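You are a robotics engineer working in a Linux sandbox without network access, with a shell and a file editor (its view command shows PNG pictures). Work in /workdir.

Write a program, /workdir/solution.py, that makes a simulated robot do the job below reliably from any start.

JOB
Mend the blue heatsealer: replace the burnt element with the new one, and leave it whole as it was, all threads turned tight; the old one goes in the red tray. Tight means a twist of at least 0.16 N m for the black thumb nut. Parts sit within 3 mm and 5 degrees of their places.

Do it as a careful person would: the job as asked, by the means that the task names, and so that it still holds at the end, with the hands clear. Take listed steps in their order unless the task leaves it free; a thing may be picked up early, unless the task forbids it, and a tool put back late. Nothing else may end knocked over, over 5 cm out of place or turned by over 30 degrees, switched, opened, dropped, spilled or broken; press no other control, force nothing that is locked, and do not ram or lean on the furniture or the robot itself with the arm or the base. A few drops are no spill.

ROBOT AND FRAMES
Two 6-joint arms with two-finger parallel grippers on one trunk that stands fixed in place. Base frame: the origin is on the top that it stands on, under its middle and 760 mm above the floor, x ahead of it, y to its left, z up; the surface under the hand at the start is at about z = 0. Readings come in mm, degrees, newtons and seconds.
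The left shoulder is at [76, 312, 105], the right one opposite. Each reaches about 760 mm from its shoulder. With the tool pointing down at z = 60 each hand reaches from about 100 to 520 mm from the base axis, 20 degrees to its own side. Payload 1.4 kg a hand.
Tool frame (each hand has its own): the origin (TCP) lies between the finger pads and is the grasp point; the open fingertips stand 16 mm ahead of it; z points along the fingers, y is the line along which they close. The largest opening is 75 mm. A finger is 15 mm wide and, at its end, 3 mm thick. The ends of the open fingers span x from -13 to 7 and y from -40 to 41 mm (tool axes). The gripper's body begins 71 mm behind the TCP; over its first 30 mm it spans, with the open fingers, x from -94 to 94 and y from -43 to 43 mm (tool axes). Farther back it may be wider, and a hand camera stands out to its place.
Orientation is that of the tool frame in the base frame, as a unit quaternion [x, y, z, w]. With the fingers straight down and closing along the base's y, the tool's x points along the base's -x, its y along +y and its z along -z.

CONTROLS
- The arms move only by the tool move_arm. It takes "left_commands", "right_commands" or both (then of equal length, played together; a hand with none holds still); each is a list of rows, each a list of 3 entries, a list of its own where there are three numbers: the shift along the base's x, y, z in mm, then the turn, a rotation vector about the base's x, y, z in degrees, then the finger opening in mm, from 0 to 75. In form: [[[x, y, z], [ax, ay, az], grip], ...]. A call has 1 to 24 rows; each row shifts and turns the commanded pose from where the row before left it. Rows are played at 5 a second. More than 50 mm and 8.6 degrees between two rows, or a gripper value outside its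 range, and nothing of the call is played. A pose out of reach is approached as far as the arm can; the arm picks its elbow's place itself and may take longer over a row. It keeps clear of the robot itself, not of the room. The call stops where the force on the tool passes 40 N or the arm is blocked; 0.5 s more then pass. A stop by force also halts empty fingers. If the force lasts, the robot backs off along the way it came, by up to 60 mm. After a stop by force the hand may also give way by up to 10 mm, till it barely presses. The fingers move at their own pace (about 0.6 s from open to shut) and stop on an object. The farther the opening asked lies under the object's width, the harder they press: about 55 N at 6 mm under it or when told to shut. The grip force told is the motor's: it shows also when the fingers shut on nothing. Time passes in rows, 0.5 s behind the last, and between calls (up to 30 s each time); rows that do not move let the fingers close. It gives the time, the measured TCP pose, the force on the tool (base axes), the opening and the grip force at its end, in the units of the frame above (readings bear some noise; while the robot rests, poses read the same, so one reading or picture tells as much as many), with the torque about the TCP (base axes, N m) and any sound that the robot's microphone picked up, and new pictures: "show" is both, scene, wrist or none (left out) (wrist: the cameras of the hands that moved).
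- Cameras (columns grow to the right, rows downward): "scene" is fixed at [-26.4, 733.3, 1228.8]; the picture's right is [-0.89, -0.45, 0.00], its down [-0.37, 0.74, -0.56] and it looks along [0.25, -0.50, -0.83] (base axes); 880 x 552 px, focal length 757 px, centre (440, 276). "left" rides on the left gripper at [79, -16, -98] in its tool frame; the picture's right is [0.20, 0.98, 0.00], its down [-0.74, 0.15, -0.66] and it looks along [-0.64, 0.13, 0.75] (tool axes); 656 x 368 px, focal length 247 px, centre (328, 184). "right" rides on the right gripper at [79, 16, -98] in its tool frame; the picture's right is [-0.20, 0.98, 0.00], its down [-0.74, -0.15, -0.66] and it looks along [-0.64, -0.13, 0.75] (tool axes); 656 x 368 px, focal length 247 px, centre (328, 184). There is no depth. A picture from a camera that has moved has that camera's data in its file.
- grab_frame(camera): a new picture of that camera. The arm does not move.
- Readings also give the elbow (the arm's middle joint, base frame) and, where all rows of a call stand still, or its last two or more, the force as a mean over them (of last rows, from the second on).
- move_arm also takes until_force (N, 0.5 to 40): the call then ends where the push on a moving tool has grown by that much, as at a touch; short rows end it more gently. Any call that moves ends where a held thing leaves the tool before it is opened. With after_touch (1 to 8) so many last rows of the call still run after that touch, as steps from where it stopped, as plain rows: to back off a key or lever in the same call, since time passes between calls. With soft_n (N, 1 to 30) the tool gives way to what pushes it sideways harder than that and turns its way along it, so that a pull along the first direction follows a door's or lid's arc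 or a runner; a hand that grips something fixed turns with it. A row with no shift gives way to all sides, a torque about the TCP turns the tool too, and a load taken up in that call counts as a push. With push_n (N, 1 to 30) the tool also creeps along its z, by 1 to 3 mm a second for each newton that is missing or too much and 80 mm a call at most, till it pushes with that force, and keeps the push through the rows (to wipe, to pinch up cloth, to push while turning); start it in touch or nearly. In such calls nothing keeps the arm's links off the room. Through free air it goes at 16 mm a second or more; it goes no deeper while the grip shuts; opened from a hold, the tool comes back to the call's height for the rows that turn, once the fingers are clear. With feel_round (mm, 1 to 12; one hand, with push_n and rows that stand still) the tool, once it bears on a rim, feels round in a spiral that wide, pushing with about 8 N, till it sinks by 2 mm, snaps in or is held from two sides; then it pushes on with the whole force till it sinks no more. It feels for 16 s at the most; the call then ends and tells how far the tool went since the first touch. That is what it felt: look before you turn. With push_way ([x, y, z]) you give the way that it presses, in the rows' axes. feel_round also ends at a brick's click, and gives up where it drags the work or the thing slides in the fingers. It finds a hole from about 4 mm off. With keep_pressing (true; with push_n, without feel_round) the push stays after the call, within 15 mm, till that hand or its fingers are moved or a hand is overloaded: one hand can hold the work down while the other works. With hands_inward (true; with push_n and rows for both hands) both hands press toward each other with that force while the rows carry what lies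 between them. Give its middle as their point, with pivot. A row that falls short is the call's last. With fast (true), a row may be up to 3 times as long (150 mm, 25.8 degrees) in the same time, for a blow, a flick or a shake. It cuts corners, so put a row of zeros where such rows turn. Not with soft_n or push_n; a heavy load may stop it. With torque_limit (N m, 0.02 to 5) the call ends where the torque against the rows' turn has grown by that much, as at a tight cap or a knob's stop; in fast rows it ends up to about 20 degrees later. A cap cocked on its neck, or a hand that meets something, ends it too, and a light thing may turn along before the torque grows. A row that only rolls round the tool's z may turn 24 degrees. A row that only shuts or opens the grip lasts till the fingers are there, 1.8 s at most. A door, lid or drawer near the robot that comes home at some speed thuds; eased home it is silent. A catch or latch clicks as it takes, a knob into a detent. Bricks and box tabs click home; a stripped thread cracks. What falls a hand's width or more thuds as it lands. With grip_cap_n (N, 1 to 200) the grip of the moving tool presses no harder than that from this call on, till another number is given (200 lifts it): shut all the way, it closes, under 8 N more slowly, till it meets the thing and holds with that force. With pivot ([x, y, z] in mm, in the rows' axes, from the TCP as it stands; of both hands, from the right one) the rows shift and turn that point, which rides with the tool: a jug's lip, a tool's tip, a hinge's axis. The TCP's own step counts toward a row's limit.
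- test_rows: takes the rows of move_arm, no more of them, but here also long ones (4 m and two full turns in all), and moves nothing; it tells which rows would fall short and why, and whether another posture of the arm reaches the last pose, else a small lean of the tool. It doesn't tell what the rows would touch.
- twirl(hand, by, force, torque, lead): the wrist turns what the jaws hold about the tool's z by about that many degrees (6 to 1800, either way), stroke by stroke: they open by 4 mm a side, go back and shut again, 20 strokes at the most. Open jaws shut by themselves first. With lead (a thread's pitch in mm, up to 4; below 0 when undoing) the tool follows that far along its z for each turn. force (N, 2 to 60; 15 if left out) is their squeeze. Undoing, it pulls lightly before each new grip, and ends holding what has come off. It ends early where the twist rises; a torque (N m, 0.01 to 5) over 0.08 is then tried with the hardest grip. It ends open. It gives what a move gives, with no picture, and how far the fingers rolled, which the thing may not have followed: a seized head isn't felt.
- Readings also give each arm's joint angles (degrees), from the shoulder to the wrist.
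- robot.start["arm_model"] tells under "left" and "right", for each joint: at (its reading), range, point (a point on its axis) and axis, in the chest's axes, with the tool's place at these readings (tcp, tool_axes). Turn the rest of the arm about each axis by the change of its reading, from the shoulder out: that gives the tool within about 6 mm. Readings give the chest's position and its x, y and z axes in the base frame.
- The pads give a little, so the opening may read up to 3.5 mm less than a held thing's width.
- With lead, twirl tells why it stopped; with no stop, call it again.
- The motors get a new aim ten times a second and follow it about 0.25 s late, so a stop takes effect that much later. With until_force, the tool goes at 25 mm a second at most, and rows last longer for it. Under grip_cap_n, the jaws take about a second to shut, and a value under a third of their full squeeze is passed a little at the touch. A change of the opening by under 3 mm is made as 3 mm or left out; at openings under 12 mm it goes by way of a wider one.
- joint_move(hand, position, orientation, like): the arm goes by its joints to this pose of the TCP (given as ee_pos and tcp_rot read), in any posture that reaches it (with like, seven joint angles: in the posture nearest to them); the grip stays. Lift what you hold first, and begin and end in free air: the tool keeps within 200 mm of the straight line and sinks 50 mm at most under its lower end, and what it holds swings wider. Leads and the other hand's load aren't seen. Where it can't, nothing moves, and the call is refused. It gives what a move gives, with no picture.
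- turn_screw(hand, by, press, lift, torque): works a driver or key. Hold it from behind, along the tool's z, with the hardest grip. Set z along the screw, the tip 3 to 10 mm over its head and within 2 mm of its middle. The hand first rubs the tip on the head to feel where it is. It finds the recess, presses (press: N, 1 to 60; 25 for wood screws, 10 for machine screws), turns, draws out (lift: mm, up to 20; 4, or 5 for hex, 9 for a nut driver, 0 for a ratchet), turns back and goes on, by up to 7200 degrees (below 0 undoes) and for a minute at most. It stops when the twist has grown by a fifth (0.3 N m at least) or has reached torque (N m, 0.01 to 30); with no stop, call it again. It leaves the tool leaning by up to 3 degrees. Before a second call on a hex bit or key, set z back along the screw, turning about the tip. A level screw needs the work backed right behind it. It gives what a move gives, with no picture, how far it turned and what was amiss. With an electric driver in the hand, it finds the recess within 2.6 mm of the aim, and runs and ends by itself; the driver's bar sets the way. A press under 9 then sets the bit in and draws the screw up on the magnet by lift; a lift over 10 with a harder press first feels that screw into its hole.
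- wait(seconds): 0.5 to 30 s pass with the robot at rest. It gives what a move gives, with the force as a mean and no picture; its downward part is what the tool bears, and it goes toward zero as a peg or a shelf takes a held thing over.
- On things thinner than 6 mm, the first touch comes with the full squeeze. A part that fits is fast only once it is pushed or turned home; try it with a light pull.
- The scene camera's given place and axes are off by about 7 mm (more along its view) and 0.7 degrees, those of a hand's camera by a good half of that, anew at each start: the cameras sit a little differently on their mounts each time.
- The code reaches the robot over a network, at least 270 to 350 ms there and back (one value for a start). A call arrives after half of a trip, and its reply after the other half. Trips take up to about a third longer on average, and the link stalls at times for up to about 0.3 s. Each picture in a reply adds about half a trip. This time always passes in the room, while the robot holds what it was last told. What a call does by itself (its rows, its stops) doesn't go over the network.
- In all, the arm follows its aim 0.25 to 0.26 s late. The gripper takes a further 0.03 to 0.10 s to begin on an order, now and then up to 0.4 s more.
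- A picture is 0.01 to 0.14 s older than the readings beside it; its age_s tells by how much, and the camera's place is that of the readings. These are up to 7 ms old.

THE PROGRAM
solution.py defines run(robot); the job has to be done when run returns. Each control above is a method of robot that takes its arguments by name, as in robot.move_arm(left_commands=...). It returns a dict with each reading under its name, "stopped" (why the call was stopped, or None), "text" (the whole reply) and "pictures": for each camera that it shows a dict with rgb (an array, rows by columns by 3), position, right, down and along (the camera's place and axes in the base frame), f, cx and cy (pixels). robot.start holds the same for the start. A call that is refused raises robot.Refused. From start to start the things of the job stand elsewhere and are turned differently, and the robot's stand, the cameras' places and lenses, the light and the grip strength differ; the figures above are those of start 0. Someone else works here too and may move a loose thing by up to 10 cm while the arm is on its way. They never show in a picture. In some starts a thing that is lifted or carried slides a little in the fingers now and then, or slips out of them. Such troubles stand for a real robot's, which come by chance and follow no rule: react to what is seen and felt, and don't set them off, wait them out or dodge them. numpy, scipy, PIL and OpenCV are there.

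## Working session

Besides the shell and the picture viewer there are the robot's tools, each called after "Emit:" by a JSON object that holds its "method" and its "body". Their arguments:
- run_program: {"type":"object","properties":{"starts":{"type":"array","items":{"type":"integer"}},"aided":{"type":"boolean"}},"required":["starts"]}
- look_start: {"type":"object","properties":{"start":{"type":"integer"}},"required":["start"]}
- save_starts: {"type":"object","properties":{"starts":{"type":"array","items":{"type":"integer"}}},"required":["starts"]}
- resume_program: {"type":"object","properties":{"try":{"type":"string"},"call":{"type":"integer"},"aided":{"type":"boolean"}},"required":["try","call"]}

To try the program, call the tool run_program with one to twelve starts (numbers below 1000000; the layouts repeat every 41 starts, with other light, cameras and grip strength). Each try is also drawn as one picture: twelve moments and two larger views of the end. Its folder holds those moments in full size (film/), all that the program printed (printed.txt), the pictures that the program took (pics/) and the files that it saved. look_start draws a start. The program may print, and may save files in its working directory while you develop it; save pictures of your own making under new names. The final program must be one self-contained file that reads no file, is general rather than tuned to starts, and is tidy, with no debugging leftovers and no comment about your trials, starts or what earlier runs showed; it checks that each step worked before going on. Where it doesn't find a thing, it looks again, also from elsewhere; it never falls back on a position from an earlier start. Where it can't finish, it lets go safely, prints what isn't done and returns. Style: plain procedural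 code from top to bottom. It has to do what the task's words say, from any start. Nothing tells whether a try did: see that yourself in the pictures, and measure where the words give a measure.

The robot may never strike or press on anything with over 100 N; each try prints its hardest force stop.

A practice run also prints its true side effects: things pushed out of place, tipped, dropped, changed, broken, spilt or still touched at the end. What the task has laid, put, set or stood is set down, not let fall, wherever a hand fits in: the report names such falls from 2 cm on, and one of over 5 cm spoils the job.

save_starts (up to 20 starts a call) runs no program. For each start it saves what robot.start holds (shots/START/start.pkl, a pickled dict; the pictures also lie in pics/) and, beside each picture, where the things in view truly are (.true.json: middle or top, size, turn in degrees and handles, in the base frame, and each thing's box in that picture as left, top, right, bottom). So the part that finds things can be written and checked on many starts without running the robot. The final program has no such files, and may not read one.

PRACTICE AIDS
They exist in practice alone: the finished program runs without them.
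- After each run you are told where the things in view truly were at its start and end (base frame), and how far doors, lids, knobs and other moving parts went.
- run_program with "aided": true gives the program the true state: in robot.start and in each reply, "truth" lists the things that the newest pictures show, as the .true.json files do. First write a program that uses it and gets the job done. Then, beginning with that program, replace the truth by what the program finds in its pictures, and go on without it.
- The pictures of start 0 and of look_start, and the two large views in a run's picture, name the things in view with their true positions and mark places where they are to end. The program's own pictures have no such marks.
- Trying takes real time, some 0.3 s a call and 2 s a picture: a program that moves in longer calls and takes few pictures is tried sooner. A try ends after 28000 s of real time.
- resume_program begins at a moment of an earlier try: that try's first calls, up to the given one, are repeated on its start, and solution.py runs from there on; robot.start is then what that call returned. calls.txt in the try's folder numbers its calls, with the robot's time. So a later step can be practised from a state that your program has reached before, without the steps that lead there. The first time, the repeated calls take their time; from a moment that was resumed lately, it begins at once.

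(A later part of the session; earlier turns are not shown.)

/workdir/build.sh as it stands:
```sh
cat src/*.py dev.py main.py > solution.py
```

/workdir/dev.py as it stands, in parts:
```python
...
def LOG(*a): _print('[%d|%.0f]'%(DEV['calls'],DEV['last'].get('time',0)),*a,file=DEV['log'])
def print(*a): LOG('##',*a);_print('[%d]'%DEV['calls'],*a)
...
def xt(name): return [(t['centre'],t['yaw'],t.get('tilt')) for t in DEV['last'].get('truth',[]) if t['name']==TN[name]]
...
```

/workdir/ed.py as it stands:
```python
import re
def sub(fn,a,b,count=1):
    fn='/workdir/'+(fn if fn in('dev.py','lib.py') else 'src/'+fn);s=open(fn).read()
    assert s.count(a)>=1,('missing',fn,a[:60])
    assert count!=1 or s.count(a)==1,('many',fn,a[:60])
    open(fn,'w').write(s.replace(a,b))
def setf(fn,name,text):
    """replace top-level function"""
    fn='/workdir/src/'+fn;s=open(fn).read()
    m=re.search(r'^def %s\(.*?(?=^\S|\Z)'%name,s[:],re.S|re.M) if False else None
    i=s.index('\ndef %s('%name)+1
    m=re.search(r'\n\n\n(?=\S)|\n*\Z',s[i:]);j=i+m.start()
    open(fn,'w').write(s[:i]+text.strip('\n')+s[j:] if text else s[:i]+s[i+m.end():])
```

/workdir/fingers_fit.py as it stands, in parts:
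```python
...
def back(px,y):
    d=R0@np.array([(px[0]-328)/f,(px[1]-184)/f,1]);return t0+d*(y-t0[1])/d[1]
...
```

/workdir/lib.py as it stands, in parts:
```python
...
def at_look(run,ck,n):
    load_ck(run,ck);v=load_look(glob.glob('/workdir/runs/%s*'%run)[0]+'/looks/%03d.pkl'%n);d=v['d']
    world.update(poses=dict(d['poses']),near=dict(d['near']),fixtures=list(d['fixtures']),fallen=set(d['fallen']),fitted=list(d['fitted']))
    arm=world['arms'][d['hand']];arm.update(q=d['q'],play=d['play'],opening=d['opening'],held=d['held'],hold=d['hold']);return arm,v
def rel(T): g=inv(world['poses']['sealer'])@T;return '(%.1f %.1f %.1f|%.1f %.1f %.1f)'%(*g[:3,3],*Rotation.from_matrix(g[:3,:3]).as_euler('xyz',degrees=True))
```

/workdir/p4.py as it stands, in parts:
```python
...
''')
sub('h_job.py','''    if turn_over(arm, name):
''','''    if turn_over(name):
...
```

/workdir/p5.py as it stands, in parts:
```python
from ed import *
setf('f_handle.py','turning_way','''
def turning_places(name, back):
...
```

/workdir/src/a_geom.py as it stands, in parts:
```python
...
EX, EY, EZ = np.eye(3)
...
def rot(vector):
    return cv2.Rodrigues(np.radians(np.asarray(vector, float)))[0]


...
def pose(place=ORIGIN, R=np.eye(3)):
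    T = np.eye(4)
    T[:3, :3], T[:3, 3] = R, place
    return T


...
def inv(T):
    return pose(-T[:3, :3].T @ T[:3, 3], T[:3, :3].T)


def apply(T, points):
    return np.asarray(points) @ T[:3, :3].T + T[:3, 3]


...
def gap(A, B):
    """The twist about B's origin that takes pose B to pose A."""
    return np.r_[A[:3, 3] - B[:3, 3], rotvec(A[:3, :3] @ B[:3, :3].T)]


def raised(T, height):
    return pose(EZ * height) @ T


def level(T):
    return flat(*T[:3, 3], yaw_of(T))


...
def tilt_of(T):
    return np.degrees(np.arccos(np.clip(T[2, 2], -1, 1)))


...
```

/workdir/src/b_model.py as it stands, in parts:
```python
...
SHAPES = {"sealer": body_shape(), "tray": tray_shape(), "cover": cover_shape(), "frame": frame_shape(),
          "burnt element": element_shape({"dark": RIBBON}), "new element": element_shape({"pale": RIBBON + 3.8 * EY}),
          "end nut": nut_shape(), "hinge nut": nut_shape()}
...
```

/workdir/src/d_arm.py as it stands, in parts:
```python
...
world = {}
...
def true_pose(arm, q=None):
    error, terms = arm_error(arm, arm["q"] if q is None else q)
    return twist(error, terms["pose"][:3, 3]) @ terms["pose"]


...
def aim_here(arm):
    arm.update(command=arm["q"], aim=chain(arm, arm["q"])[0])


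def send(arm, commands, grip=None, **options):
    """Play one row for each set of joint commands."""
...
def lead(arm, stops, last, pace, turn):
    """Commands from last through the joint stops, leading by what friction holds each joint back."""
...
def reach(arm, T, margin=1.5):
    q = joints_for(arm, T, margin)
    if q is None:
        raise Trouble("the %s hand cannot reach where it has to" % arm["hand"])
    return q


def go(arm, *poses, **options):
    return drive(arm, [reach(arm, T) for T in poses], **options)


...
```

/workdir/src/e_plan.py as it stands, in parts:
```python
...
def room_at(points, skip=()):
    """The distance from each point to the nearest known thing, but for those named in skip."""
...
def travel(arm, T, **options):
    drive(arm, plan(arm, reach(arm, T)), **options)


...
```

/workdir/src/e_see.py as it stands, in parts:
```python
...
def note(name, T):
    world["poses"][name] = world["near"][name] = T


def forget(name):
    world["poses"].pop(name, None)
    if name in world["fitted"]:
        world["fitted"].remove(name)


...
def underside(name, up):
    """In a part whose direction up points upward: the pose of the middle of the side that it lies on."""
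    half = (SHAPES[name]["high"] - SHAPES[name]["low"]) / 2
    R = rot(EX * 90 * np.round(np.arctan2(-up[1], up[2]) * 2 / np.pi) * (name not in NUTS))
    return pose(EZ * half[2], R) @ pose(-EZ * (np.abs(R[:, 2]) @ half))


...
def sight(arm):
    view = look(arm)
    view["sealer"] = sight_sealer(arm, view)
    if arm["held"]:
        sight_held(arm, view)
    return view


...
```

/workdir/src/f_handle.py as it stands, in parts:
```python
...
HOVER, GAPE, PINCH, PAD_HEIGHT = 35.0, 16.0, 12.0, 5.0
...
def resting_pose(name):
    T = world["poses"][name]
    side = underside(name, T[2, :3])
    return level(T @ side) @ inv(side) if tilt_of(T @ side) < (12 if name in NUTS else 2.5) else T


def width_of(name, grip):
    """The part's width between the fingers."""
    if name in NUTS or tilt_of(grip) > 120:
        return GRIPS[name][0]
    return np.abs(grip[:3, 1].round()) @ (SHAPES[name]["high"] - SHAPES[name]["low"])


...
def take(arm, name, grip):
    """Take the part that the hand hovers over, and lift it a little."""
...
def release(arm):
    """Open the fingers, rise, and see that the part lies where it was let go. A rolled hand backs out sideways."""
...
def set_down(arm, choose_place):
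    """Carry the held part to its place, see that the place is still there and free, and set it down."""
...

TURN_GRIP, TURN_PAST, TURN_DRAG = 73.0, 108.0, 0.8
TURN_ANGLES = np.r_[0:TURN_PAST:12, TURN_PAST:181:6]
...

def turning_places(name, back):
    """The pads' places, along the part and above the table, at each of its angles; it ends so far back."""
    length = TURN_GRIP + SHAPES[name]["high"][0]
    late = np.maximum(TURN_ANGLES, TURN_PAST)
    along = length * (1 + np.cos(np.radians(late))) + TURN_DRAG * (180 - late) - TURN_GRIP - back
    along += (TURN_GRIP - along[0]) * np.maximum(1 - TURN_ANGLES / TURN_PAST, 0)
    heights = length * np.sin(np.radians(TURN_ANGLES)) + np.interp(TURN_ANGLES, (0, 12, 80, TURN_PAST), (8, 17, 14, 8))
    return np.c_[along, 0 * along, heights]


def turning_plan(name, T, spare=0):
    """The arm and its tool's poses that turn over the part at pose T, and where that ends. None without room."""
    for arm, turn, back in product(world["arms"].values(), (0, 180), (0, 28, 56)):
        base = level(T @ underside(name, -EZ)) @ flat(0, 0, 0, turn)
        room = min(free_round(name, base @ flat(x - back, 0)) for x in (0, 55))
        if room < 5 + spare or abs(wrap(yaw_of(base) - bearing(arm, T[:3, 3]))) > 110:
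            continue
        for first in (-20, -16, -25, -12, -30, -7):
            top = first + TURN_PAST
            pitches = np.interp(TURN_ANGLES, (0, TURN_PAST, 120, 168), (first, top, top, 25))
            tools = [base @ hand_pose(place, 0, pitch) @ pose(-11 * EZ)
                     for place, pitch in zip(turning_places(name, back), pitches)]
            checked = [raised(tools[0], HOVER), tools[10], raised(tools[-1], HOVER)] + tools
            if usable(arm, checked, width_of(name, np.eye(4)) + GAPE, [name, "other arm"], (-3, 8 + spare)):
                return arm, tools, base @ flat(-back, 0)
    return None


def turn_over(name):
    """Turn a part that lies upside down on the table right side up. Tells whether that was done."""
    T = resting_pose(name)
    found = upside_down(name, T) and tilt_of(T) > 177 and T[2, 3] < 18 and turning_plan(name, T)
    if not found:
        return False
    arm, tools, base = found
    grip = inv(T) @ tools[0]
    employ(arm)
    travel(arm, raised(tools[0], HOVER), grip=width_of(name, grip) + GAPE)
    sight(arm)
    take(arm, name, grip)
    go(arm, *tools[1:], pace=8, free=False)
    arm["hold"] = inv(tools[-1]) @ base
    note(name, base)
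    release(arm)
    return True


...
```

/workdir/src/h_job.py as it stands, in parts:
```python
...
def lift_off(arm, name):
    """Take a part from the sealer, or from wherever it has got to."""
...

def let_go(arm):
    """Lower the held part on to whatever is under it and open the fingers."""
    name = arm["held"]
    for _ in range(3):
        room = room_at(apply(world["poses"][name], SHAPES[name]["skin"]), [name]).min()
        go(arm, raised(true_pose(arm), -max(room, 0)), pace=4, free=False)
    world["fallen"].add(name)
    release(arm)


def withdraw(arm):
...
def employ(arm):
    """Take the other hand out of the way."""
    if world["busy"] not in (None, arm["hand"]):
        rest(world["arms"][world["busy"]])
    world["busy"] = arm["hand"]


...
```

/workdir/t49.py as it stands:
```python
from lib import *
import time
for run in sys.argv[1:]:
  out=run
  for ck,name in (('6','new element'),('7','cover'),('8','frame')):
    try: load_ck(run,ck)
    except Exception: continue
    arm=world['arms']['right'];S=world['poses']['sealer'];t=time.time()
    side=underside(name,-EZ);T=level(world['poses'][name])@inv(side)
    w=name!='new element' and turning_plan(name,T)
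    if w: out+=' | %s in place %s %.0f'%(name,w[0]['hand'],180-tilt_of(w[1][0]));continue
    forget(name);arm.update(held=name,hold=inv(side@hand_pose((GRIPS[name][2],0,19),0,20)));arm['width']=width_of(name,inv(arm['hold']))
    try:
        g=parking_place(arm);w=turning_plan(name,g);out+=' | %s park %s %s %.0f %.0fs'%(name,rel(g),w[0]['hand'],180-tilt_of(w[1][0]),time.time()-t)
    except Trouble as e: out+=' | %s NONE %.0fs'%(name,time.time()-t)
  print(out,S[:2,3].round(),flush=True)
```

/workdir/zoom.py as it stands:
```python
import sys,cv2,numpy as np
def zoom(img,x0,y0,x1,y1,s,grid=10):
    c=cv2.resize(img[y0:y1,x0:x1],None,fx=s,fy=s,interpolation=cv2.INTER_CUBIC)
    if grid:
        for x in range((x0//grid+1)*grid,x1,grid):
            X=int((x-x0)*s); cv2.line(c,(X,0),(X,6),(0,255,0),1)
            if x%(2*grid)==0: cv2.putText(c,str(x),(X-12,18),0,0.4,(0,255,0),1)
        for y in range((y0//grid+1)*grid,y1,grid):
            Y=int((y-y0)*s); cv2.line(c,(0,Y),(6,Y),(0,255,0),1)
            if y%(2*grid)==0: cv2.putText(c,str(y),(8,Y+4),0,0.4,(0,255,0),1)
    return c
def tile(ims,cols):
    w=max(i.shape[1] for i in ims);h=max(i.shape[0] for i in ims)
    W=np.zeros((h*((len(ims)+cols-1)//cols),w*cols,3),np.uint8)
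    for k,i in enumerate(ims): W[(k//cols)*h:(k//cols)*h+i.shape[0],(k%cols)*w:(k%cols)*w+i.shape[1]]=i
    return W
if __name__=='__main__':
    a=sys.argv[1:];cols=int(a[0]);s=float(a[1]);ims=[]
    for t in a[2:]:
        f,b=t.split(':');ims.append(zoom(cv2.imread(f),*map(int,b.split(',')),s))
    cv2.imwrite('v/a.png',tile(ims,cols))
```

View /workdir/runs/038_start134/film.png

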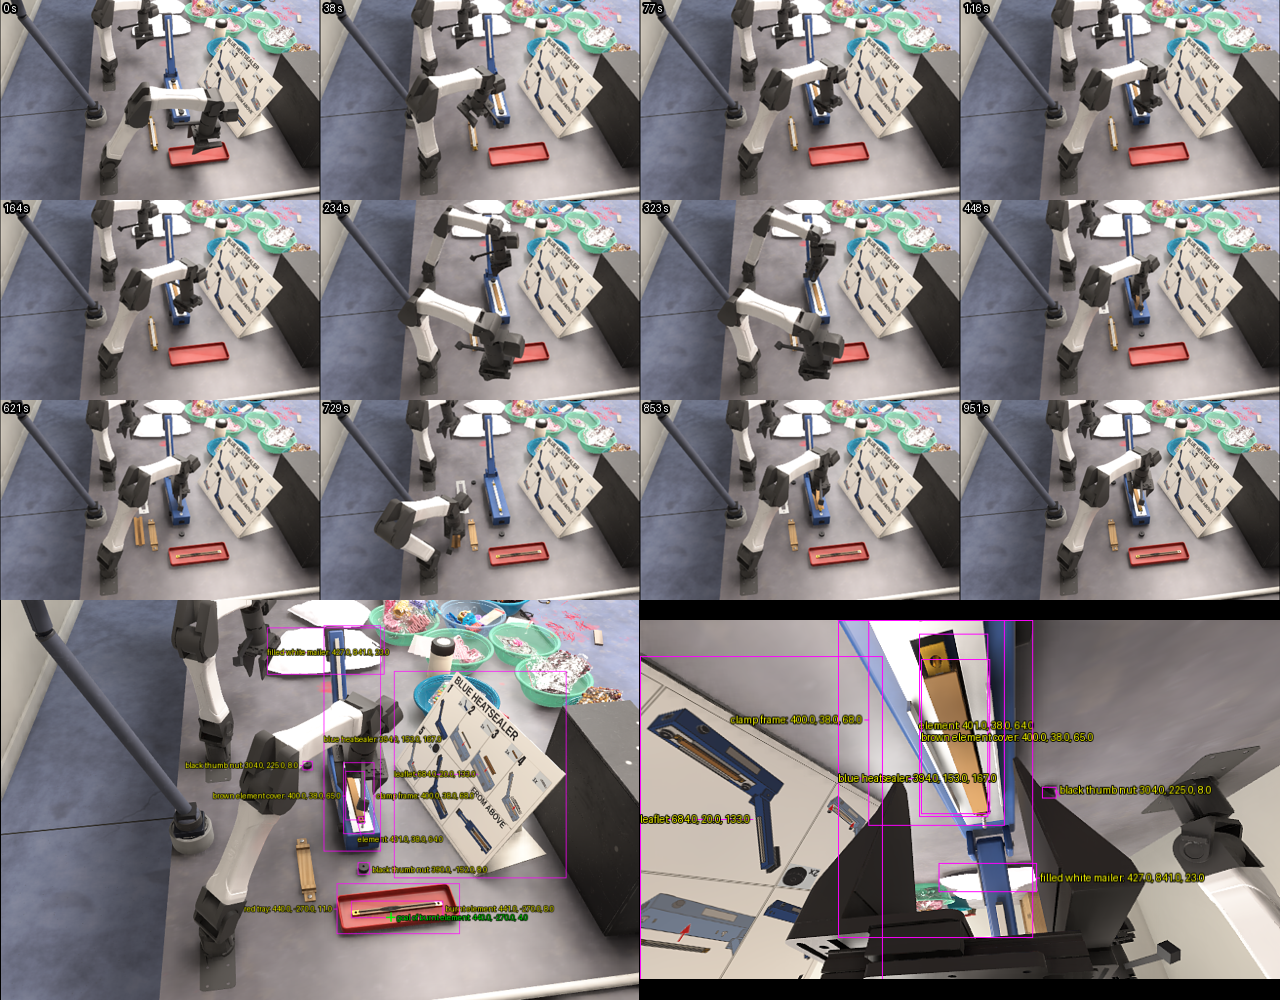

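```bash
cd /workdir && python - <<'EOF'
from ed import *
sub('f_handle.py','@ pose(-11 * EZ)','@ pose(-8.5 * EZ)')
EOF
cat >> dev.py <<'EOF'
def attempt(f,*a):
    try: return f(*a)
    except Trouble as e: LOG('inject:',e)
def flip(arm,name):
    global upside_down
    side=inv(underside(name,-EZ));plan0=turning_plan
    def fake(name,T,spare=0): return plan0(name,T@side,spare)
    if world['poses'][name][2,3]>5 or not fake(name,resting_pose(name)):
        keep=upside_down;upside_down=lambda *a:True;globals()['turning_plan']=fake
        lift_off(arm,name);set_down(arm,parking_place)
        upside_down=keep;globals()['turning_plan']=plan0
    T=resting_pose(name);a,tools,base=fake(name,T)
    grip=inv(T)@tools[0];employ(a);travel(a,raised(tools[0],HOVER),grip=width_of(name,grip)+GAPE);sight(a);take(a,name,grip)
    go(a,*tools[1:],pace=8,free=False);a['hold']=inv(tools[-1])@base@side;note(name,base@side);attempt(release,a)
    forget(name);world['fallen'].add(name);LOG('INJECT done',a['hand'],xt(name))
def tip(arm,name,angle):
    global landing
    keep=landing
    def landing(arm):
        R=rot(EX*angle);return pose(-EZ*(SHAPES[name]['skin']@R[2]).min()+13*EZ,R)
    lift_off(arm,name);attempt(set_down,arm,parking_place);landing=keep
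    forget(name);world['fallen'].add(name);LOG('INJECT done',xt(name))
EOF
grep checkpoint runs/037_start39/log.txt; cat > main.py <<'EOF'
RESUME=('037_start39',5);LAST=8;INJECT={6:('right',lambda arm:flip(arm,'new element')),7:('right',lambda arm:flip(arm,'cover')),8:('right',lambda arm:flip(arm,'frame')),5:('right',lambda arm:tip(arm,'burnt element',-68))}
CAP=3000
EOF
sh build.sh
```

```text
[0|0] == checkpoint 0 call 0 look 0
[19|50] == checkpoint 1 call 19 look 9
[81|192] == checkpoint 2 call 81 look 16
[178|383] == checkpoint 3 call 178 look 26
[196|423] == checkpoint 4 call 196 look 31
[213|453] == checkpoint 5 call 213 look 36
[240|503] == checkpoint 6 call 240 look 42
[291|574] == checkpoint 7 call 291 look 51
[352|652] == checkpoint 8 call 352 look 61
[419|742] == checkpoint 9 call 419 look 70
[509|920] == checkpoint 10 call 509 look 83
[656|1168] == checkpoint 11 call 656 look 97
[658|1176] == checkpoint end call 658 look 97
```

Emit:
{"method": "resume_program", "body": {"try": "037_start39", "call": 213, "aided": true}}

```text
start 39: the program ran to its end; ended at 936 s after 153 calls; force stops 1, the hardest at 45 N; side effects: element is still touched; picture: runs/039_start39/film.png
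truly, at the start (base frame, mm): element middle [260.0, -130.0, 18.0], turned -90.0 degrees; brown element cover middle [400.0, 38.0, 65.0], turned -90.0 degrees; clamp frame middle [400.0, 38.0, 68.0], turned -90.0 degrees; black thumb nut middle [400.0, 152.0, 73.0], turned -90.0 degrees; black thumb nut middle [400.0, -76.0, 73.0], turned -90.0 degrees; burnt element middle [400.0, 38.0, 64.0], turned -90.0 degrees; scrap tray top [440.0, -270.0, 4.0], turned 0.0 degrees; red tray middle [440.0, -270.0, 11.0], turned 0.0 degrees; blue heatsealer middle [394.0, 154.0, 167.0], turned -90.0 degrees; leaflet middle [655.0, 19.0, 133.0], turned -89.0 degrees; filled white mailer middle [427.0, 841.0, 23.0], turned 90.0 degrees
truly, at the end (base frame, mm): element middle [214.0, -101.0, 92.0], turned 88.0 degrees; brown element cover middle [300.0, 78.0, 5.0], turned -90.0 degrees; clamp frame middle [233.0, 132.0, 6.0], turned -90.0 degrees; black thumb nut middle [305.0, 224.0, 8.0], turned -89.0 degrees; black thumb nut middle [390.0, -152.0, 8.0], turned -10.0 degrees; burnt element middle [441.0, -270.0, 8.0], turned 180.0 degrees; scrap tray top [440.0, -270.0, 4.0], turned 0.0 degrees; red tray middle [440.0, -270.0, 11.0], turned 0.0 degrees; blue heatsealer middle [394.0, 153.0, 167.0], turned -90.0 degrees; filled white mailer middle [427.0, 841.0, 23.0], turned 90.0 degrees
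[291] trouble: the burnt element is nowhere to be seen
[291] trouble: there is no free way for the burnt element
[297] trouble: the burnt element did not stay where it was put
[315] trouble: the burnt element did not stay where it was put
[366] Traceback (most recent call last):
  File "solution.py", line 2047, in run
    if not persist(step,world['arms'][hand],name): print('NOT DONE',index);break
           ~~~~~~~^^^^^^^^^^^^^^^^^^^^^^^^^^^^^^^
  File "solution.py", line 2036, in persist
    j[1](arm);arm=arm0
    ~~~~^^^^^
  File "solution.py", line 2079, in <lambda>
    RESUME=('037_start39',5);LAST=8;INJECT={6:('right',lambda arm:flip(arm,'new element')),7:('right',lambda arm:flip(arm,'cover')),8:('right',lambda arm:flip(arm,'frame')),5:('right',lambda arm:tip(arm,'burnt element',-68))}
                                                                  ~~~~^^^^^^^^^^^^^^^^^^^
  File "solution.py", line 2070, in flip
    go(a,*tools[1:],pace=8,free=False);a['hold']=inv(tools[-1])@base@side;note(name,base@side);attempt(release,a)
    ~~^^^^^^^^^^^^^^^^^^^^^^^^^^^^^^^^
  File "solution.py", line 773, in go
    return drive(arm, [reach(arm, T) for T in poses], **options)
  File "solution.py", line 753, in drive
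    raise Trouble("the %s arm was stopped on its way" % arm["hand"])
<run_path>.Trouble: the right arm was stopped on its way
```

```bash
cd /workdir && grep -v "creep\|look .* sealer\|  sink\|  plan" runs/039_start39/log.txt | cut -c1-170 | head -150
```

```text
[213|0]   grip burnt element x -45 pitch 20 at (0.0 0.0 60.0|0.0 0.0 0.0)
[215|458]     check burnt element True 0.92 n148 (0.3 0.0 59.8|0.1 -0.3 0.2) [([400.0, 38.0, 64.0], -90.0, 0)]
[217|461]     check burnt element True 0.86 n159 (0.3 -0.0 59.8|-0.1 -0.3 0.2) [([400.0, 38.0, 64.0], -90.0, 0)]
[231|478]     held burnt element 0.89 n88 (-0.4 -0.3 77.8|0.1 0.1 0.0) slid [ 0.  -0.5 -0.5  0.1  0.  -0.1] [([400.0, 37.0, 82.0], -90.0, 0)]
[231|478]   took burnt element opening 10.8 {16 calls}
[231|478] inject: there is no free place for the burnt element
[231|478] INJECT done [([400.0, 37.0, 82.0], -90.0, 0)]
[231|478] == checkpoint 5 call 231 look 39
[231|478] ===== put the burnt element in the tray
[233|486]     held burnt element 0.78 n75 (-22.2 26.7 126.7|-0.1 0.8 -45.3) slid [ 0.2  0.1  0.1 -0.   0.   0.1] [([373.0, 16.0, 131.0], -135.0, 1)]
[233|486]     SEARCH burnt element None [([373.0, 16.0, 131.0], -135.0, 1)] {5s cpu}
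[235|496]     held burnt element 0.84 n82 (-34.8 -2.5 130.0|0.1 0.3 4.1) slid [-0.2 -0.  -0.1  0.1  0.  -0. ] [([403.0, 3.0, 134.0], -86.0, 0)]
[235|496]     SEARCH burnt element None [([403.0, 3.0, 134.0], -86.0, 0)] {5s cpu}
[237|507]     held burnt element 0.85 n85 (4.7 34.7 129.0|-0.1 0.5 -95.3) slid [-0.2  0.1  0.2 -0.  -0.   0. ] [([366.0, 43.0, 133.0], 175.0, 1)]
[237|507]     SEARCH burnt element None [([366.0, 43.0, 133.0], 175.0, 1)] {6s cpu}
[239|516]     held burnt element 0.85 n82 (-7.9 -21.3 126.2|0.1 0.6 -48.0) slid [ 0.3  0.  -0.1  0.1  0.   0.1] [([421.0, 30.0, 130.0], -138.0, 1)]
[239|516]     SEARCH burnt element None [([421.0, 30.0, 130.0], -138.0, 1)] {5s cpu}
[241|525]     held burnt element 0.81 n77 (-11.2 97.4 129.0|0.5 0.6 -37.9) slid [-0.3  0.1  0.1  0.1  0.  -0. ] [([302.0, 27.0, 133.0], -128.0, 1)]
[241|525]     SEARCH burnt element None [([302.0, 27.0, 133.0], -128.0, 1)] {6s cpu}
[243|535]     held burnt element 0.87 n82 (-121.3 -19.4 131.7|0.3 -0.5 -59.1) slid [-0.2  0.   0.4 -0.   0.  -0. ] [([419.0, -84.0, 135.0], -149.0, 0)]
[243|535]     SEARCH burnt element (-110.6 -115.7 7.4|179.9 -0.1 120.0) [([419.0, -84.0, 135.0], -149.0, 0)] {6s cpu}
[245|545]     held burnt element 0.89 n89 (-99.0 -84.7 139.4|0.6 0.1 -103.2) slid [ 0.  -0.  -0.2 -0.   0.  -0. ] [([485.0, -61.0, 143.0], 167.0, 0)]
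[245|545]     SEARCH burnt element (-146.5 -156.5 7.6|180.0 -0.2 -103.1) [([485.0, -61.0, 143.0], 167.0, 0)] {6s cpu}
[247|556]     held burnt element 0.77 n77 (-238.9 -100.0 165.0|0.3 -11.6 -28.9) slid [-0.1 -0.   0.1  0.1  0.  -0. ] [([500.0, -201.0, 168.0], -119.0, 11)]
[247|556]     SEARCH burnt element (-94.5 -220.9 9.4|90.4 -0.3 -30.2) [([500.0, -201.0, 168.0], -119.0, 11)] {6s cpu}
[249|566]     held burnt element 0.88 n84 (-126.6 102.7 133.4|0.8 0.2 -49.3) slid [-0.4  0.3  0.7  0.2  0.   0.1] [([298.0, -89.0, 136.0], -139.0, 1)]
[249|566]     SEARCH burnt element None [([298.0, -89.0, 136.0], -139.0, 1)] {6s cpu}
[251|575]     held burnt element 0.75 n73 (87.4 -7.2 120.3|0.2 -11.8 -39.6) slid [ 0.3 -0.1 -0.6  0.   0.  -0. ] [([407.0, 125.0, 124.0], -130.0, 11)]
[251|575]     SEARCH burnt element None [([407.0, 125.0, 124.0], -130.0, 11)] {5s cpu}
[253|584]     held burnt element 0.85 n81 (105.3 90.9 130.1|0.4 -0.2 -30.4) slid [-0.1 -0.1  0.1 -0.2  0.  -0.1] [([309.0, 143.0, 133.0], -120.0, 0)]
[253|584]     SEARCH burnt element None [([309.0, 143.0, 133.0], -120.0, 0)] {5s cpu}
[255|592]     held burnt element 0.78 n73 (-13.5 208.5 132.8|0.3 0.3 -24.1) slid [-0.1  0.1  0.2 -0.   0.   0. ] [([192.0, 24.0, 135.0], -114.0, 1)]
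[255|592]     SEARCH burnt element None [([192.0, 24.0, 135.0], -114.0, 1)] {6s cpu}
[257|602]     held burnt element 0.72 n70 (-133.8 214.2 133.8|0.1 -0.4 -34.1) slid [ 0.2 -0.1 -0.4 -0.   0.  -0. ] [([186.0, -96.0, 137.0], -124.0, 0)]
[257|602]     SEARCH burnt element (-51.2 122.3 11.0|-180.0 -0.1 146.0) [([186.0, -96.0, 137.0], -124.0, 0)] {5s cpu}
[259|611]     held burnt element 0.87 n84 (-55.2 121.3 103.0|0.4 0.0 -78.1) slid [ 0.   0.2 -0.1  0.1  0.   0.1] [([279.0, -18.0, 106.0], -168.0, 0)]
[259|611]     SEARCH burnt element None [([279.0, -18.0, 106.0], -168.0, 0)] {7s cpu}
[261|623]     held burnt element 0.78 n77 (-55.2 118.1 195.3|0.1 0.5 1.3) slid [ 0.  -0.2  0.1  0.1  0.  -0.1] [([282.0, -17.0, 199.0], -89.0, 1)]
[261|623]     SEARCH burnt element (0.2 120.5 13.7|83.9 -1.9 0.2) [([282.0, -17.0, 199.0], -89.0, 1)] {6s cpu}
[263|633]     held burnt element 0.85 n81 (-233.9 -11.5 131.9|0.7 0.3 -72.9) slid [-0.1  0.1  0.1 -0.   0.   0. ] [([411.0, -197.0, 135.0], -163.0, 1)]
[263|633]     SEARCH burnt element None [([411.0, -197.0, 135.0], -163.0, 1)] {6s cpu}
[265|645]     held burnt element 0.81 n76 (103.2 209.0 132.3|0.4 0.3 -18.2) slid [ 0.2 -0.1 -0.   0.   0.  -0. ] [([191.0, 141.0, 135.0], -108.0, 1)]
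[265|645]     SEARCH burnt element None [([191.0, 141.0, 135.0], -108.0, 1)] {6s cpu}
[267|656]     held burnt element 0.77 n74 (-237.9 106.5 133.3|0.3 -0.1 -66.6) slid [-0.2 -0.   0.1 -0.1  0.  -0. ] [([293.0, -200.0, 136.0], -157.0, 0)]
[267|656]     SEARCH burnt element None [([293.0, -200.0, 136.0], -157.0, 0)] {6s cpu}
[269|667]     held burnt element 0.81 n89 (199.5 99.1 124.5|0.8 -22.7 -25.9) slid [  0.1  -0.5   7.1   0.7 -11.2  -0.4] [([299.0, 236.0, 130.0], -115.0, 25)]
[269|667]     SEARCH burnt element (264.0 54.0 5.5|89.9 0.2 -29.3) [([299.0, 236.0, 130.0], -115.0, 25)] {6s cpu}
[271|679]     held burnt element 0.81 n90 (-225.9 196.5 142.3|1.3 0.2 -54.2) slid [-0.1  0.   0.4 -0.1  0.   0. ] [([203.0, -188.0, 148.0], -144.0, 2)]
[271|679]     SEARCH burnt element (-212.3 155.5 7.1|-179.8 0.1 125.9) [([203.0, -188.0, 148.0], -144.0, 2)] {6s cpu}
[273|689]     held burnt element 0.83 n94 (-205.7 187.6 145.8|1.2 -10.8 -96.1) slid [-0.   0.1 -0.1 -0.  -0.   0.1] [([212.0, -167.0, 151.0], 174.0, 13)]
[273|689]     SEARCH burnt element None [([212.0, -167.0, 151.0], 174.0, 13)] {6s cpu}
[275|702]     held burnt element 0.74 n81 (190.2 187.1 128.2|1.0 -23.1 4.2) slid [ 0.  -0.   0.1  0.1  0.   0. ] [([213.0, 226.0, 133.0], -86.0, 25)]
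[275|702]     SEARCH burnt element (294.4 180.8 9.6|89.2 -0.1 0.8) [([213.0, 226.0, 133.0], -86.0, 25)] {6s cpu}
[277|711]     held burnt element 0.82 n93 (186.5 174.7 175.5|0.7 -23.4 4.6) slid [ 0.2 -0.3 -0.7 -0.  -0.  -0.1] [([225.0, 222.0, 181.0], -85.0, 26)]
[277|711]     SEARCH burnt element (340.6 143.5 19.6|98.3 -8.5 178.7) [([225.0, 222.0, 181.0], -85.0, 26)] {6s cpu}
[279|723]     held burnt element 0.85 n98 (-343.5 -11.8 140.0|1.2 -10.7 -90.3) slid [-0.1  0.2  0.2 -0.  -0.   0.1] [([411.0, -305.0, 146.0], -180.0, 13)]
[279|723]     SEARCH burnt element None [([411.0, -305.0, 146.0], -180.0, 13)] {6s cpu}
[281|732]     held burnt element 0.82 n95 (-345.4 106.8 139.8|1.1 -11.6 -90.5) slid [-0.1  0.1  0.3  0.  -0.  -0. ] [([292.0, -307.0, 145.0], 180.0, 14)]
[281|732]     SEARCH burnt element None [([292.0, -307.0, 145.0], 180.0, 14)] {6s cpu}
[283|742]     held burnt element 0.85 n96 (-345.9 175.5 99.0|1.7 0.4 -90.2) slid [ 0.1  0.1 -0.   0.1  0.   0.1] [([225.0, -307.0, 104.0], -180.0, 2)]
[283|742]     SEARCH burnt element (-360.7 112.2 -0.9|75.1 1.0 -90.6) [([225.0, -307.0, 104.0], -180.0, 2)] {6s cpu}
[285|753]     held burnt element 0.79 n93 (-336.7 133.9 137.7|1.0 -10.5 -133.8) slid [-0.2 -0.   0.4 -0.  -0.  -0.1] [([265.0, -298.0, 143.0], 137.0, 13)]
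[285|753]     SEARCH burnt element None [([265.0, -298.0, 143.0], 137.0, 13)] {6s cpu}
[287|763]     held burnt element 0.80 n90 (-455.2 -12.6 135.8|1.2 -10.8 -107.3) slid [ 0.   0.1 -0.1  0.1  0.   0.1] [([411.0, -417.0, 141.0], 163.0, 13)]
[287|763]     SEARCH burnt element None [([411.0, -417.0, 141.0], 163.0, 13)] {6s cpu}
[289|772]     held burnt element 0.84 n94 (-450.5 103.8 141.0|1.2 -11.3 -113.4) slid [-0.1  0.1  0.5  0.  -0.  -0. ] [([296.0, -412.0, 145.0], 157.0, 13)]
[289|772]     SEARCH burnt element None [([296.0, -412.0, 145.0], 157.0, 13)] {6s cpu}
[291|782]     held burnt element 0.85 n98 (-463.0 195.8 144.0|1.0 0.2 -127.2) slid [ 0.3 -0.3 -1.2  0.   0.  -0.1] [([204.0, -424.0, 149.0], 143.0, 2)]
[291|782]     SEARCH burnt element None [([204.0, -424.0, 149.0], 143.0, 2)] {6s cpu}
[291|782] ## trouble: the burnt element is nowhere to be seen
[291|782] ## trouble: there is no free way for the burnt element
[295|799]    <heard: thud>
[297|802]     check burnt element False 0.23 n38 (-457.7 196.4 130.5|0.8 0.1 -127.8) [([206.0, -423.0, 4.0], 150.0, 0)]
[297|802]     check burnt element False 0.38 n45 (-451.8 199.1 126.8|0.7 3.3 -129.2) [([206.0, -423.0, 4.0], 150.0, 0)]
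[297|802]     SEARCH burnt element (-465.3 187.2 -0.2|-0.1 0.0 -119.5) [([206.0, -423.0, 4.0], 150.0, 0)] {6s cpu}
[297|802] ## trouble: the burnt element did not stay where it was put
[297|802]   grip burnt element x 0 pitch 0 at (-465.3 187.2 -0.2|-0.1 0.0 -119.5)
[299|811]     check burnt element True 0.89 n120 (-463.5 191.5 -0.9|-0.2 0.8 -119.4) [([206.0, -423.0, 4.0], 150.0, 0)]
[301|814]     check burnt element True 0.94 n127 (-463.6 191.8 -0.5|-0.3 0.7 -119.6) [([206.0, -423.0, 4.0], 150.0, 0)]
[307|822]     held burnt element 0.79 n71 (-464.2 193.1 8.6|-0.0 -0.4 -119.6) slid [-1.5 -0.4  1.2  0.   0.   0.1] [([207.0, -425.0, 12.0], 150.0, 1)]
[307|822]   took burnt element opening 10.9 {8 calls}
[309|832]   carried to (-309.0 -39.2 4.0|0.0 0.0 -90.2) at (-311.7 -39.0 15.0|-0.2 -0.1 -90.5) {2 calls}
[310|833]     held burnt element 0.85 n69 (-311.4 -45.6 17.1|-0.4 -2.8 -90.1) slid [ 6.6  0.3  2.  -0.1 -2.7  0.4] [([439.0, -273.0, 20.0], 179.0, 0)]
[310|833]     SEARCH tray (-308.5 -39.4 0.0|0.0 0.0 89.9) [([440.0, -270.0, 11.0], 0.0, 0)]
[315|842]     check burnt element False 0.76 n126 (-310.4 -45.7 5.5|0.1 -1.4 -90.3) [([436.0, -272.0, 8.0], 179.0, 0)]
[315|842]     check burnt element False 0.78 n129 (-310.3 -47.6 4.8|0.8 -0.9 -90.3) [([436.0, -272.0, 8.0], 179.0, 0)]
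[315|842]     SEARCH burnt element (-311.0 -38.8 0.1|-0.1 0.3 -90.5) [([436.0, -272.0, 8.0], 179.0, 0)]
[315|842] ## trouble: the burnt element did not stay where it was put
[315|842]   grip burnt element x -45 pitch 20 at (-311.0 -38.8 0.1|-0.1 0.3 -90.5)
[317|847]     check burnt element True 0.88 n154 (-310.6 -37.4 1.5|-0.2 0.1 -90.5) [([436.0, -272.0, 8.0], 179.0, 0)]
[319|850]     check burnt element True 0.91 n164 (-310.4 -37.1 3.1|-0.1 -0.5 -90.3) [([436.0, -272.0, 8.0], 179.0, 0)]
[325|857]     held burnt element 0.89 n88 (-310.7 -34.1 10.5|-0.0 0.4 -90.4) slid [-1.1 -0.3  1.7  0.1  0.  -0. ] [([434.0, -273.0, 14.0], 180.0, 0)]
[325|857]   took burnt element opening 10.8 {8 calls}
[326|860]   carried to (-308.5 -39.4 4.0|0.0 0.0 -90.1) at (-308.9 -39.5 13.3|0.1 0.3 -90.1) {1 calls}
[327|861]     held burnt element 0.86 n85 (-308.8 -39.4 13.5|0.3 0.3 -90.1) slid [-0.1  0.1  0.1  0.1  0.   0. ] [([439.0, -271.0, 17.0], 180.0, 0)]
[327|861]     SEARCH tray (-308.2 -39.6 0.0|0.0 0.0 90.1) [([440.0, -270.0, 11.0], 0.0, 0)]
[332|869]     check burnt element True 0.95 n163 (-308.4 -41.9 4.3|0.1 -0.2 -90.0) [([441.0, -270.0, 8.0], 180.0, 0)]
[332|869]   released {3 calls}
[333|870]     SEARCH tray (-308.1 -39.8 0.0|0.0 0.0 90.2) [([440.0, -270.0, 11.0], 0.0, 0)]
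[333|870]   grip new element x -45 pitch 20 at (-167.4 140.2 13.7|-0.0 0.1 0.0)
[335|877]     check new element True 0.88 n161 (-167.8 140.0 14.4|-0.3 0.1 -0.0) [([260.0, -130.0, 18.0], -90.0, 0)]
[337|880]     check new element True 0.90 n173 (-168.3 140.3 14.4|-0.2 0.1 -0.1) [([260.0, -130.0, 18.0], -90.0, 0)]
[342|886]     held new element 0.92 n93 (-168.8 139.9 21.8|0.1 -0.2 -0.5) slid [ 0.4 -0.5  0.6  0.2  0.  -0.1] [([260.0, -131.0, 25.0], -90.0, 0)]
[342|886]   took new element opening 10.8 {7 calls}
[343|890]   carried to (-170.0 185.0 0.0|0.0 0.0 0.0) at (-170.8 185.4 12.0|-0.1 0.1 0.1) {1 calls}
[344|891]     held new element 0.90 n92 (-170.9 185.3 11.6|0.1 0.2 0.1) slid [ 0.2 -0.  -0.3  0.1  0.   0.1] [([215.0, -133.0, 15.0], -90.0, 1)]
[349|898]    TRUTH moved element [215.0, -133.0, 15.0] [215.0, -132.0, 4.0] -90.0
[349|898]     check new element True 0.89 n168 (-169.7 185.3 0.1|0.1 0.0 0.1) [([215.0, -132.0, 4.0], -90.0, 0)]
[349|898]   released {3 calls}
[353|905]     check new element True 0.93 n84 (-170.3 185.7 0.2|0.0 0.0 -0.0) [([215.0, -132.0, 4.0], -90.0, 0)]
[362|916]     held new element 0.92 n61 (-167.9 183.0 5.7|-0.4 -0.3 -0.0) slid [-0.3 -0.4 -0.  -0.  -0.  -0. ] [([217.0, -130.0, 9.0], -90.0, 0)]
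[362|916]   took new element opening 11.1 {11 calls}
[366|935]    <stops so far: 1, the hardest at 45 N | stopped in row 4 (right hand): the force on the tool passed its limit at 45 N (the readings are from after the stop);
[366|935] ## Traceback (most recent call last):
  File "solution.py", line 2047, in run
    if not persist(step,world['arms'][hand],name): print('NOT DONE',index);break
           ~~~~~~~^^^^^^^^^^^^^^^^^^^^^^^^^^^^^^^
  File "solution.py", line 2036, in persist
    j[1](arm);arm=arm0
    ~~~~^^^^^
  File "solution.py", line 2079, in <lambda>
    RESUME=('037_start39',5);LAST=8;INJECT={6:('right',lambda arm:flip(arm,'new element')),7:('right',lambda arm:flip(arm,'cover')),8:('right',lambda arm:flip(arm,'frame'
                                                                  ~~~~^^^^^^^^^^^^^^^^^^^
  File "solution.py", line 2070, in flip
    go(a,*tools[1:],pace=8,free=False);a['hold']=inv(tools[-1])@base@side;note(name,base@side);attempt(release,a)
    ~~^^^^^^^^^^^^^^^^^^^^^^^^^^^^^^^^
  File "solution.py", line 773, in go
    return drive(arm, [reach(arm, T) for T in poses], **options)
  File "solution.py", line 753, in drive
    raise Trouble("the %s arm was stopped on its way" % arm["hand"])
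<run_path>.Trouble: the right arm was stopped on its way
```

```bash
cd /workdir; tail -12 runs/039_start39/log.txt | cut -c1-100 >/dev/null; grep "stops so far" runs/039_start39/log.txt; tail -5 runs/039_start39/calls.txt; cat > t50.py <<'EOF'
from lib import *
n=max(int(os.path.basename(f)[:3]) for f in glob.glob('runs/039_start39/looks/*.pkl'))
arm,v=at_look('039_start39','5',n);name='new element'
T=level(world['poses'][name]);T[2,3]=0;T=T@inv(underside(name,-EZ))
a,tools,base=turning_plan(name,T);print(a['hand'],rel(base))
aim_here(arm);st=[arm['q']]+[reach(arm,t) for t in tools[1:]]
for k in range(2,len(st)+1):
    print(TURN_ANGLES[k-1],len(lead(arm,st[:k],arm['command'],8,8/3)),st[k-1].round(),tools[k-1][:3,3].round(),round(180-tilt_of(tools[k-1])))
EOF
python t50.py
```

```text
[366|935]    <stops so far: 1, the hardest at 45 N | stopped in row 4 (right hand): the force on the tool passed its limit at 45 N (the readings are from after the stop); the commanded pose is now the measured one>
362 916.1 s move_arm
363 922.6 s move_arm
364 928.3 s move_arm
365 933.9 s move_arm
366 935.4 s move_arm
right (-195.8 183.3 0.0|0.0 0.0 0.1)
12.0 6 [ 65.  19.  98.  67.  94. -24.] [230. -47.  61.] 8
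24.0 11 [ 62.   7. 102.  64.  88. -27.] [230. -49.  94.] 4
36.0 16 [ 58.  -3. 105.  60.  82. -30.] [230. -50. 125.] 16
48.0 21 [ 54. -12. 109.  56.  74. -32.] [230. -52. 150.] 28
60.0 26 [ 48. -20. 115.  49.  65. -33.] [230. -53. 169.] 40
72.0 31 [ 42. -27. 122.  41.  55. -33.] [230. -54. 182.] 52
84.0 36 [ 36. -34. 132.  28.  44. -29.] [230. -55. 187.] 64
96.0 41 [ 30. -40. 146.   6.  34. -20.] [230. -55. 182.] 76
108.0 46 [ 26. -40. 163. -33.  28.  -1.] [230. -55. 171.] 88
114.0 49 [ 19. -43. 165. -31.  21.  -2.] [230. -77. 164.] 88
120.0 52 [ 12. -44. 166. -28.  13.  -5.] [231. -97. 156.] 88
126.0 56 [  7. -39. 150.  30.  13. -51.] [ 231. -117.  148.] 80
132.0 60 [  5. -32. 142.  55.  19. -75.] [ 231. -135.  138.] 72
138.0 63 [  3. -30. 138.  63.  27. -82.] [ 231. -152.  126.] 64
144.0 66 [  4. -30. 137.  65.  35. -83.] [ 231. -168.  113.] 56
150.0 69 [  6. -30. 137.  64.  43. -81.] [ 231. -182.   99.] 49
156.0 72 [  9. -30. 138.  62.  51. -78.] [ 231. -194.   84.] 41
162.0 75 [ 13. -30. 140.  59.  59. -74.] [ 231. -204.   68.] 33
168.0 78 [ 18. -28. 141.  56.  67. -69.] [ 231. -213.   51.] 25
174.0 81 [ 16. -28. 145.  53.  67. -72.] [ 231. -220.   34.] 25
180.0 84 [ 14. -26. 149.  49.  66. -74.] [ 231. -226.   16.] 25
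```

View /workdir/runs/039_start39/film.png

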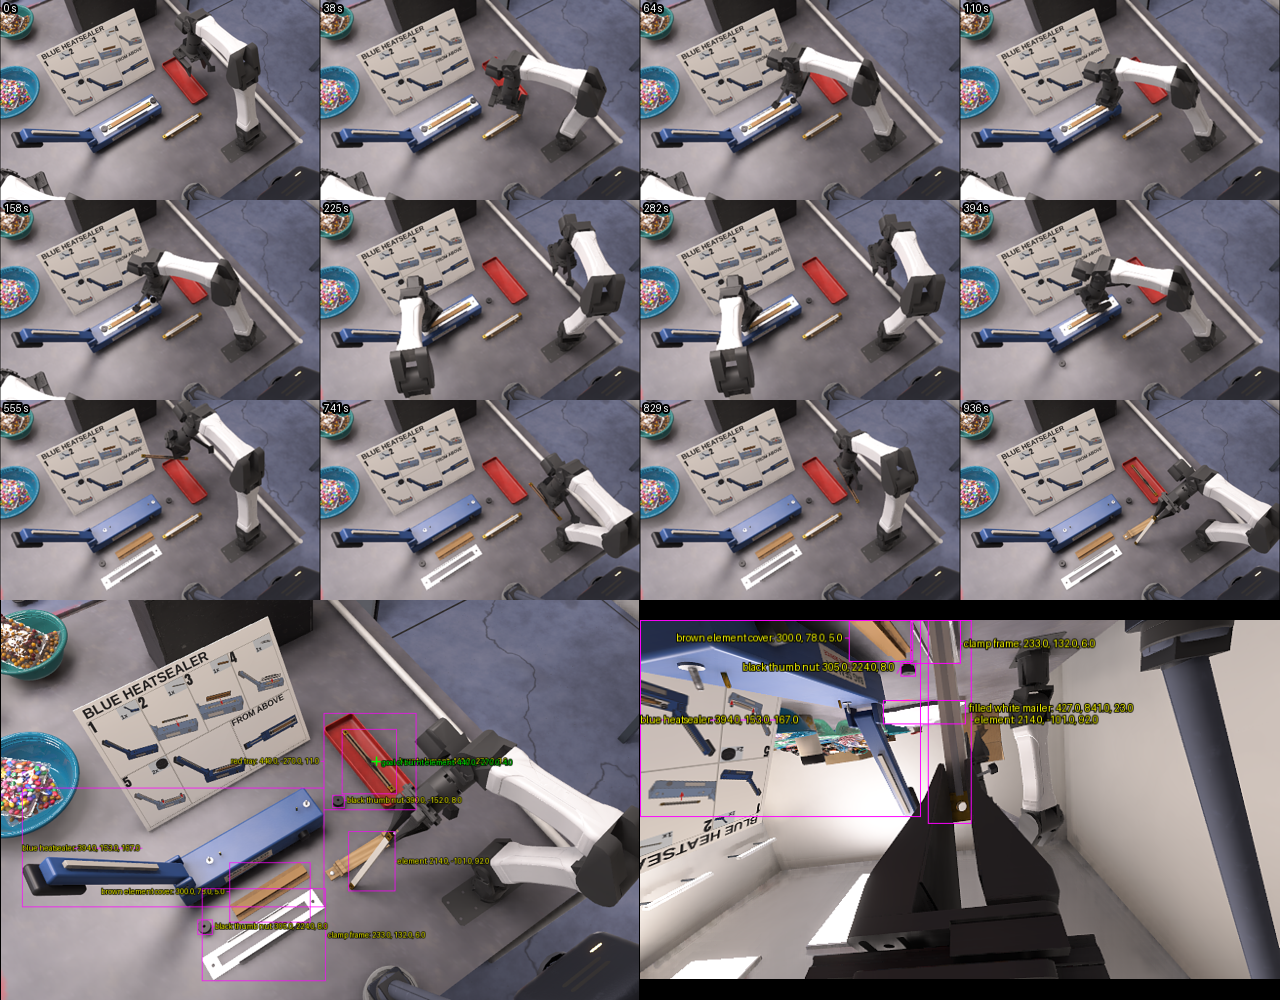

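```bash
cd /workdir && cat > p6.py <<'EOF'
from ed import *
sub('f_handle.py','TURN_GRIP, TURN_PAST, TURN_DRAG = 73.0, 108.0, 0.8','TURN_STUB, TURN_PAST, TURN_DRAG = 11.0, 108.0, 0.8')
setf('f_handle.py','turning_places','''
def turning_places(name, back):
    """The pads' places, along the part and above the table, at each of its angles; it ends so far back."""
    far = SHAPES[name]["high"][0] - TURN_STUB
    length, late = 2 * far + TURN_STUB, np.maximum(TURN_ANGLES, TURN_PAST)
    along = length * (1 + np.cos(np.radians(late))) + TURN_DRAG * (180 - late) - far - back
    along += (far - along[0]) * np.maximum(1 - TURN_ANGLES / TURN_PAST, 0)
    heights = length * np.sin(np.radians(TURN_ANGLES)) + np.interp(TURN_ANGLES, (0, 12, 80, TURN_PAST), (8, 17, 14, 8))
    return np.c_[along, 0 * along, heights]
''')
sub('f_handle.py','''    go(arm, *tools[1:], pace=8, free=False)
    arm["hold"] = inv(tools[-1]) @ base
''','''    swivel(arm, tools)
    arm["hold"] = inv(tools[-1]) @ base
''')
sub('f_handle.py','''def turn_over(name):''','''def swivel(arm, tools):
    """Go through the poses of a turn, with a light grip from where the free end is on the table."""
    down = np.searchsorted(TURN_ANGLES, 121)
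    go(arm, *tools[1:down], pace=8, free=False)
    try:
        send(arm, [arm["command"]] * 3, grip_cap_n=10)
        go(arm, *tools[down:], pace=8, free=False)
    finally:
        send(arm, [arm["command"]], arm["grip"], grip_cap_n=200)


def turn_over(name):''')
setf('h_job.py','let_go','''
def let_go(arm):
    """Lower the held part on to whatever is under it and open the fingers."""
    name, drops = arm["held"], np.arange(400.0)
    points = apply(true_pose(arm) @ arm["hold"], SHAPES[name]["skin"])
    room = room_at(points - drops[:, None, None] * EZ, [name]).min(1)
    go(arm, raised(true_pose(arm), -drops[np.argmax(room < min(room[0], 0) - 0.5)]), pace=5, free=False)
    world["fallen"].add(name)
    release(arm)
''')
sub('dev.py','go(a,*tools[1:],pace=8,free=False);','swivel(a,tools);')
sub('dev.py','+13*EZ,R)','+25*EZ,R)')
sub('dev.py','lift_off(arm,name);attempt(set_down,arm,parking_place);landing=keep\n','lift_off(arm,name);attempt(set_down,arm,parking_place);landing=keep;assert not arm["held"]\n')
EOF
python p6.py; cat >> dev.py <<'EOF'
def swivel(arm, tools):
    def show(k):
        T=true_pose(arm);r=world['robot'].grab_frame(camera='scene')
        LOG('    swivel a=%.0f off %s F %s o %.1f g %.0f'%(TURN_ANGLES[k],gap(T,tools[k]).round(),arm['force'],arm['opening'],arm['squeeze']),xt(arm['held']))
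    go(arm,*tools[1:10],pace=8,free=False);show(9)
    go(arm,*tools[10:12],pace=8,free=False);show(11)
    try:
        send(arm,[arm["command"]]*3,grip_cap_n=10);show(11)
        for k in range(12,len(tools),3): go(arm,*tools[k:k+3],pace=8,free=False);show(min(k+2,len(tools)-1))
    finally: send(arm,[arm["command"]],arm["grip"],grip_cap_n=200)
EOF
cat > main.py <<'EOF'
RESUME=('037_start39',6);LAST=8;INJECT={6:('right',lambda arm:flip(arm,'new element')),7:('right',lambda arm:flip(arm,'cover')),8:('right',lambda arm:flip(arm,'frame'))}
CAP=1700
EOF
sh build.sh;(timeout 200 python t49.py 037_start39 033_start13 >o0 & timeout 200 python t49.py 037_start30 037_start35 033_start28 >o1; wait); cat o0 o1
```

```text
037_start39 | new element park (-170.0 185.0 7.4|-180.0 0.0 0.0) right 20 1s | cover park (-140.0 200.0 10.0|-180.0 0.0 0.0) right 20 19s | frame park (95.0 188.0 11.7|-180.0 0.0 0.0) left 20 3s [414.  47.]
033_start13 | new element park (-440.0 75.0 7.4|180.0 0.0 -90.0) right 20 19s | cover in place left 20 | frame NONE 24s [351.  27.]
037_start30 | new element park (-185.0 185.0 7.4|-180.0 0.0 0.0) right 20 1s | cover in place left 20 | frame park (-25.0 198.0 11.7|-180.0 0.0 0.0) left 12 29s [383.  85.]
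037_start35 | new element park (-170.0 185.0 7.4|-180.0 0.0 0.0) right 20 1s | cover park (-140.0 200.0 10.0|-180.0 0.0 0.0) right 20 10s | frame park (95.0 188.0 11.7|-180.0 0.0 0.0) left 20 2s [400.  63.]
033_start28 | new element park (-170.0 185.0 7.4|-180.0 0.0 0.0) right 20 1s | cover in place left 16 | frame park (95.0 188.0 11.7|-180.0 0.0 0.0) left 20 4s [386.  35.]
```

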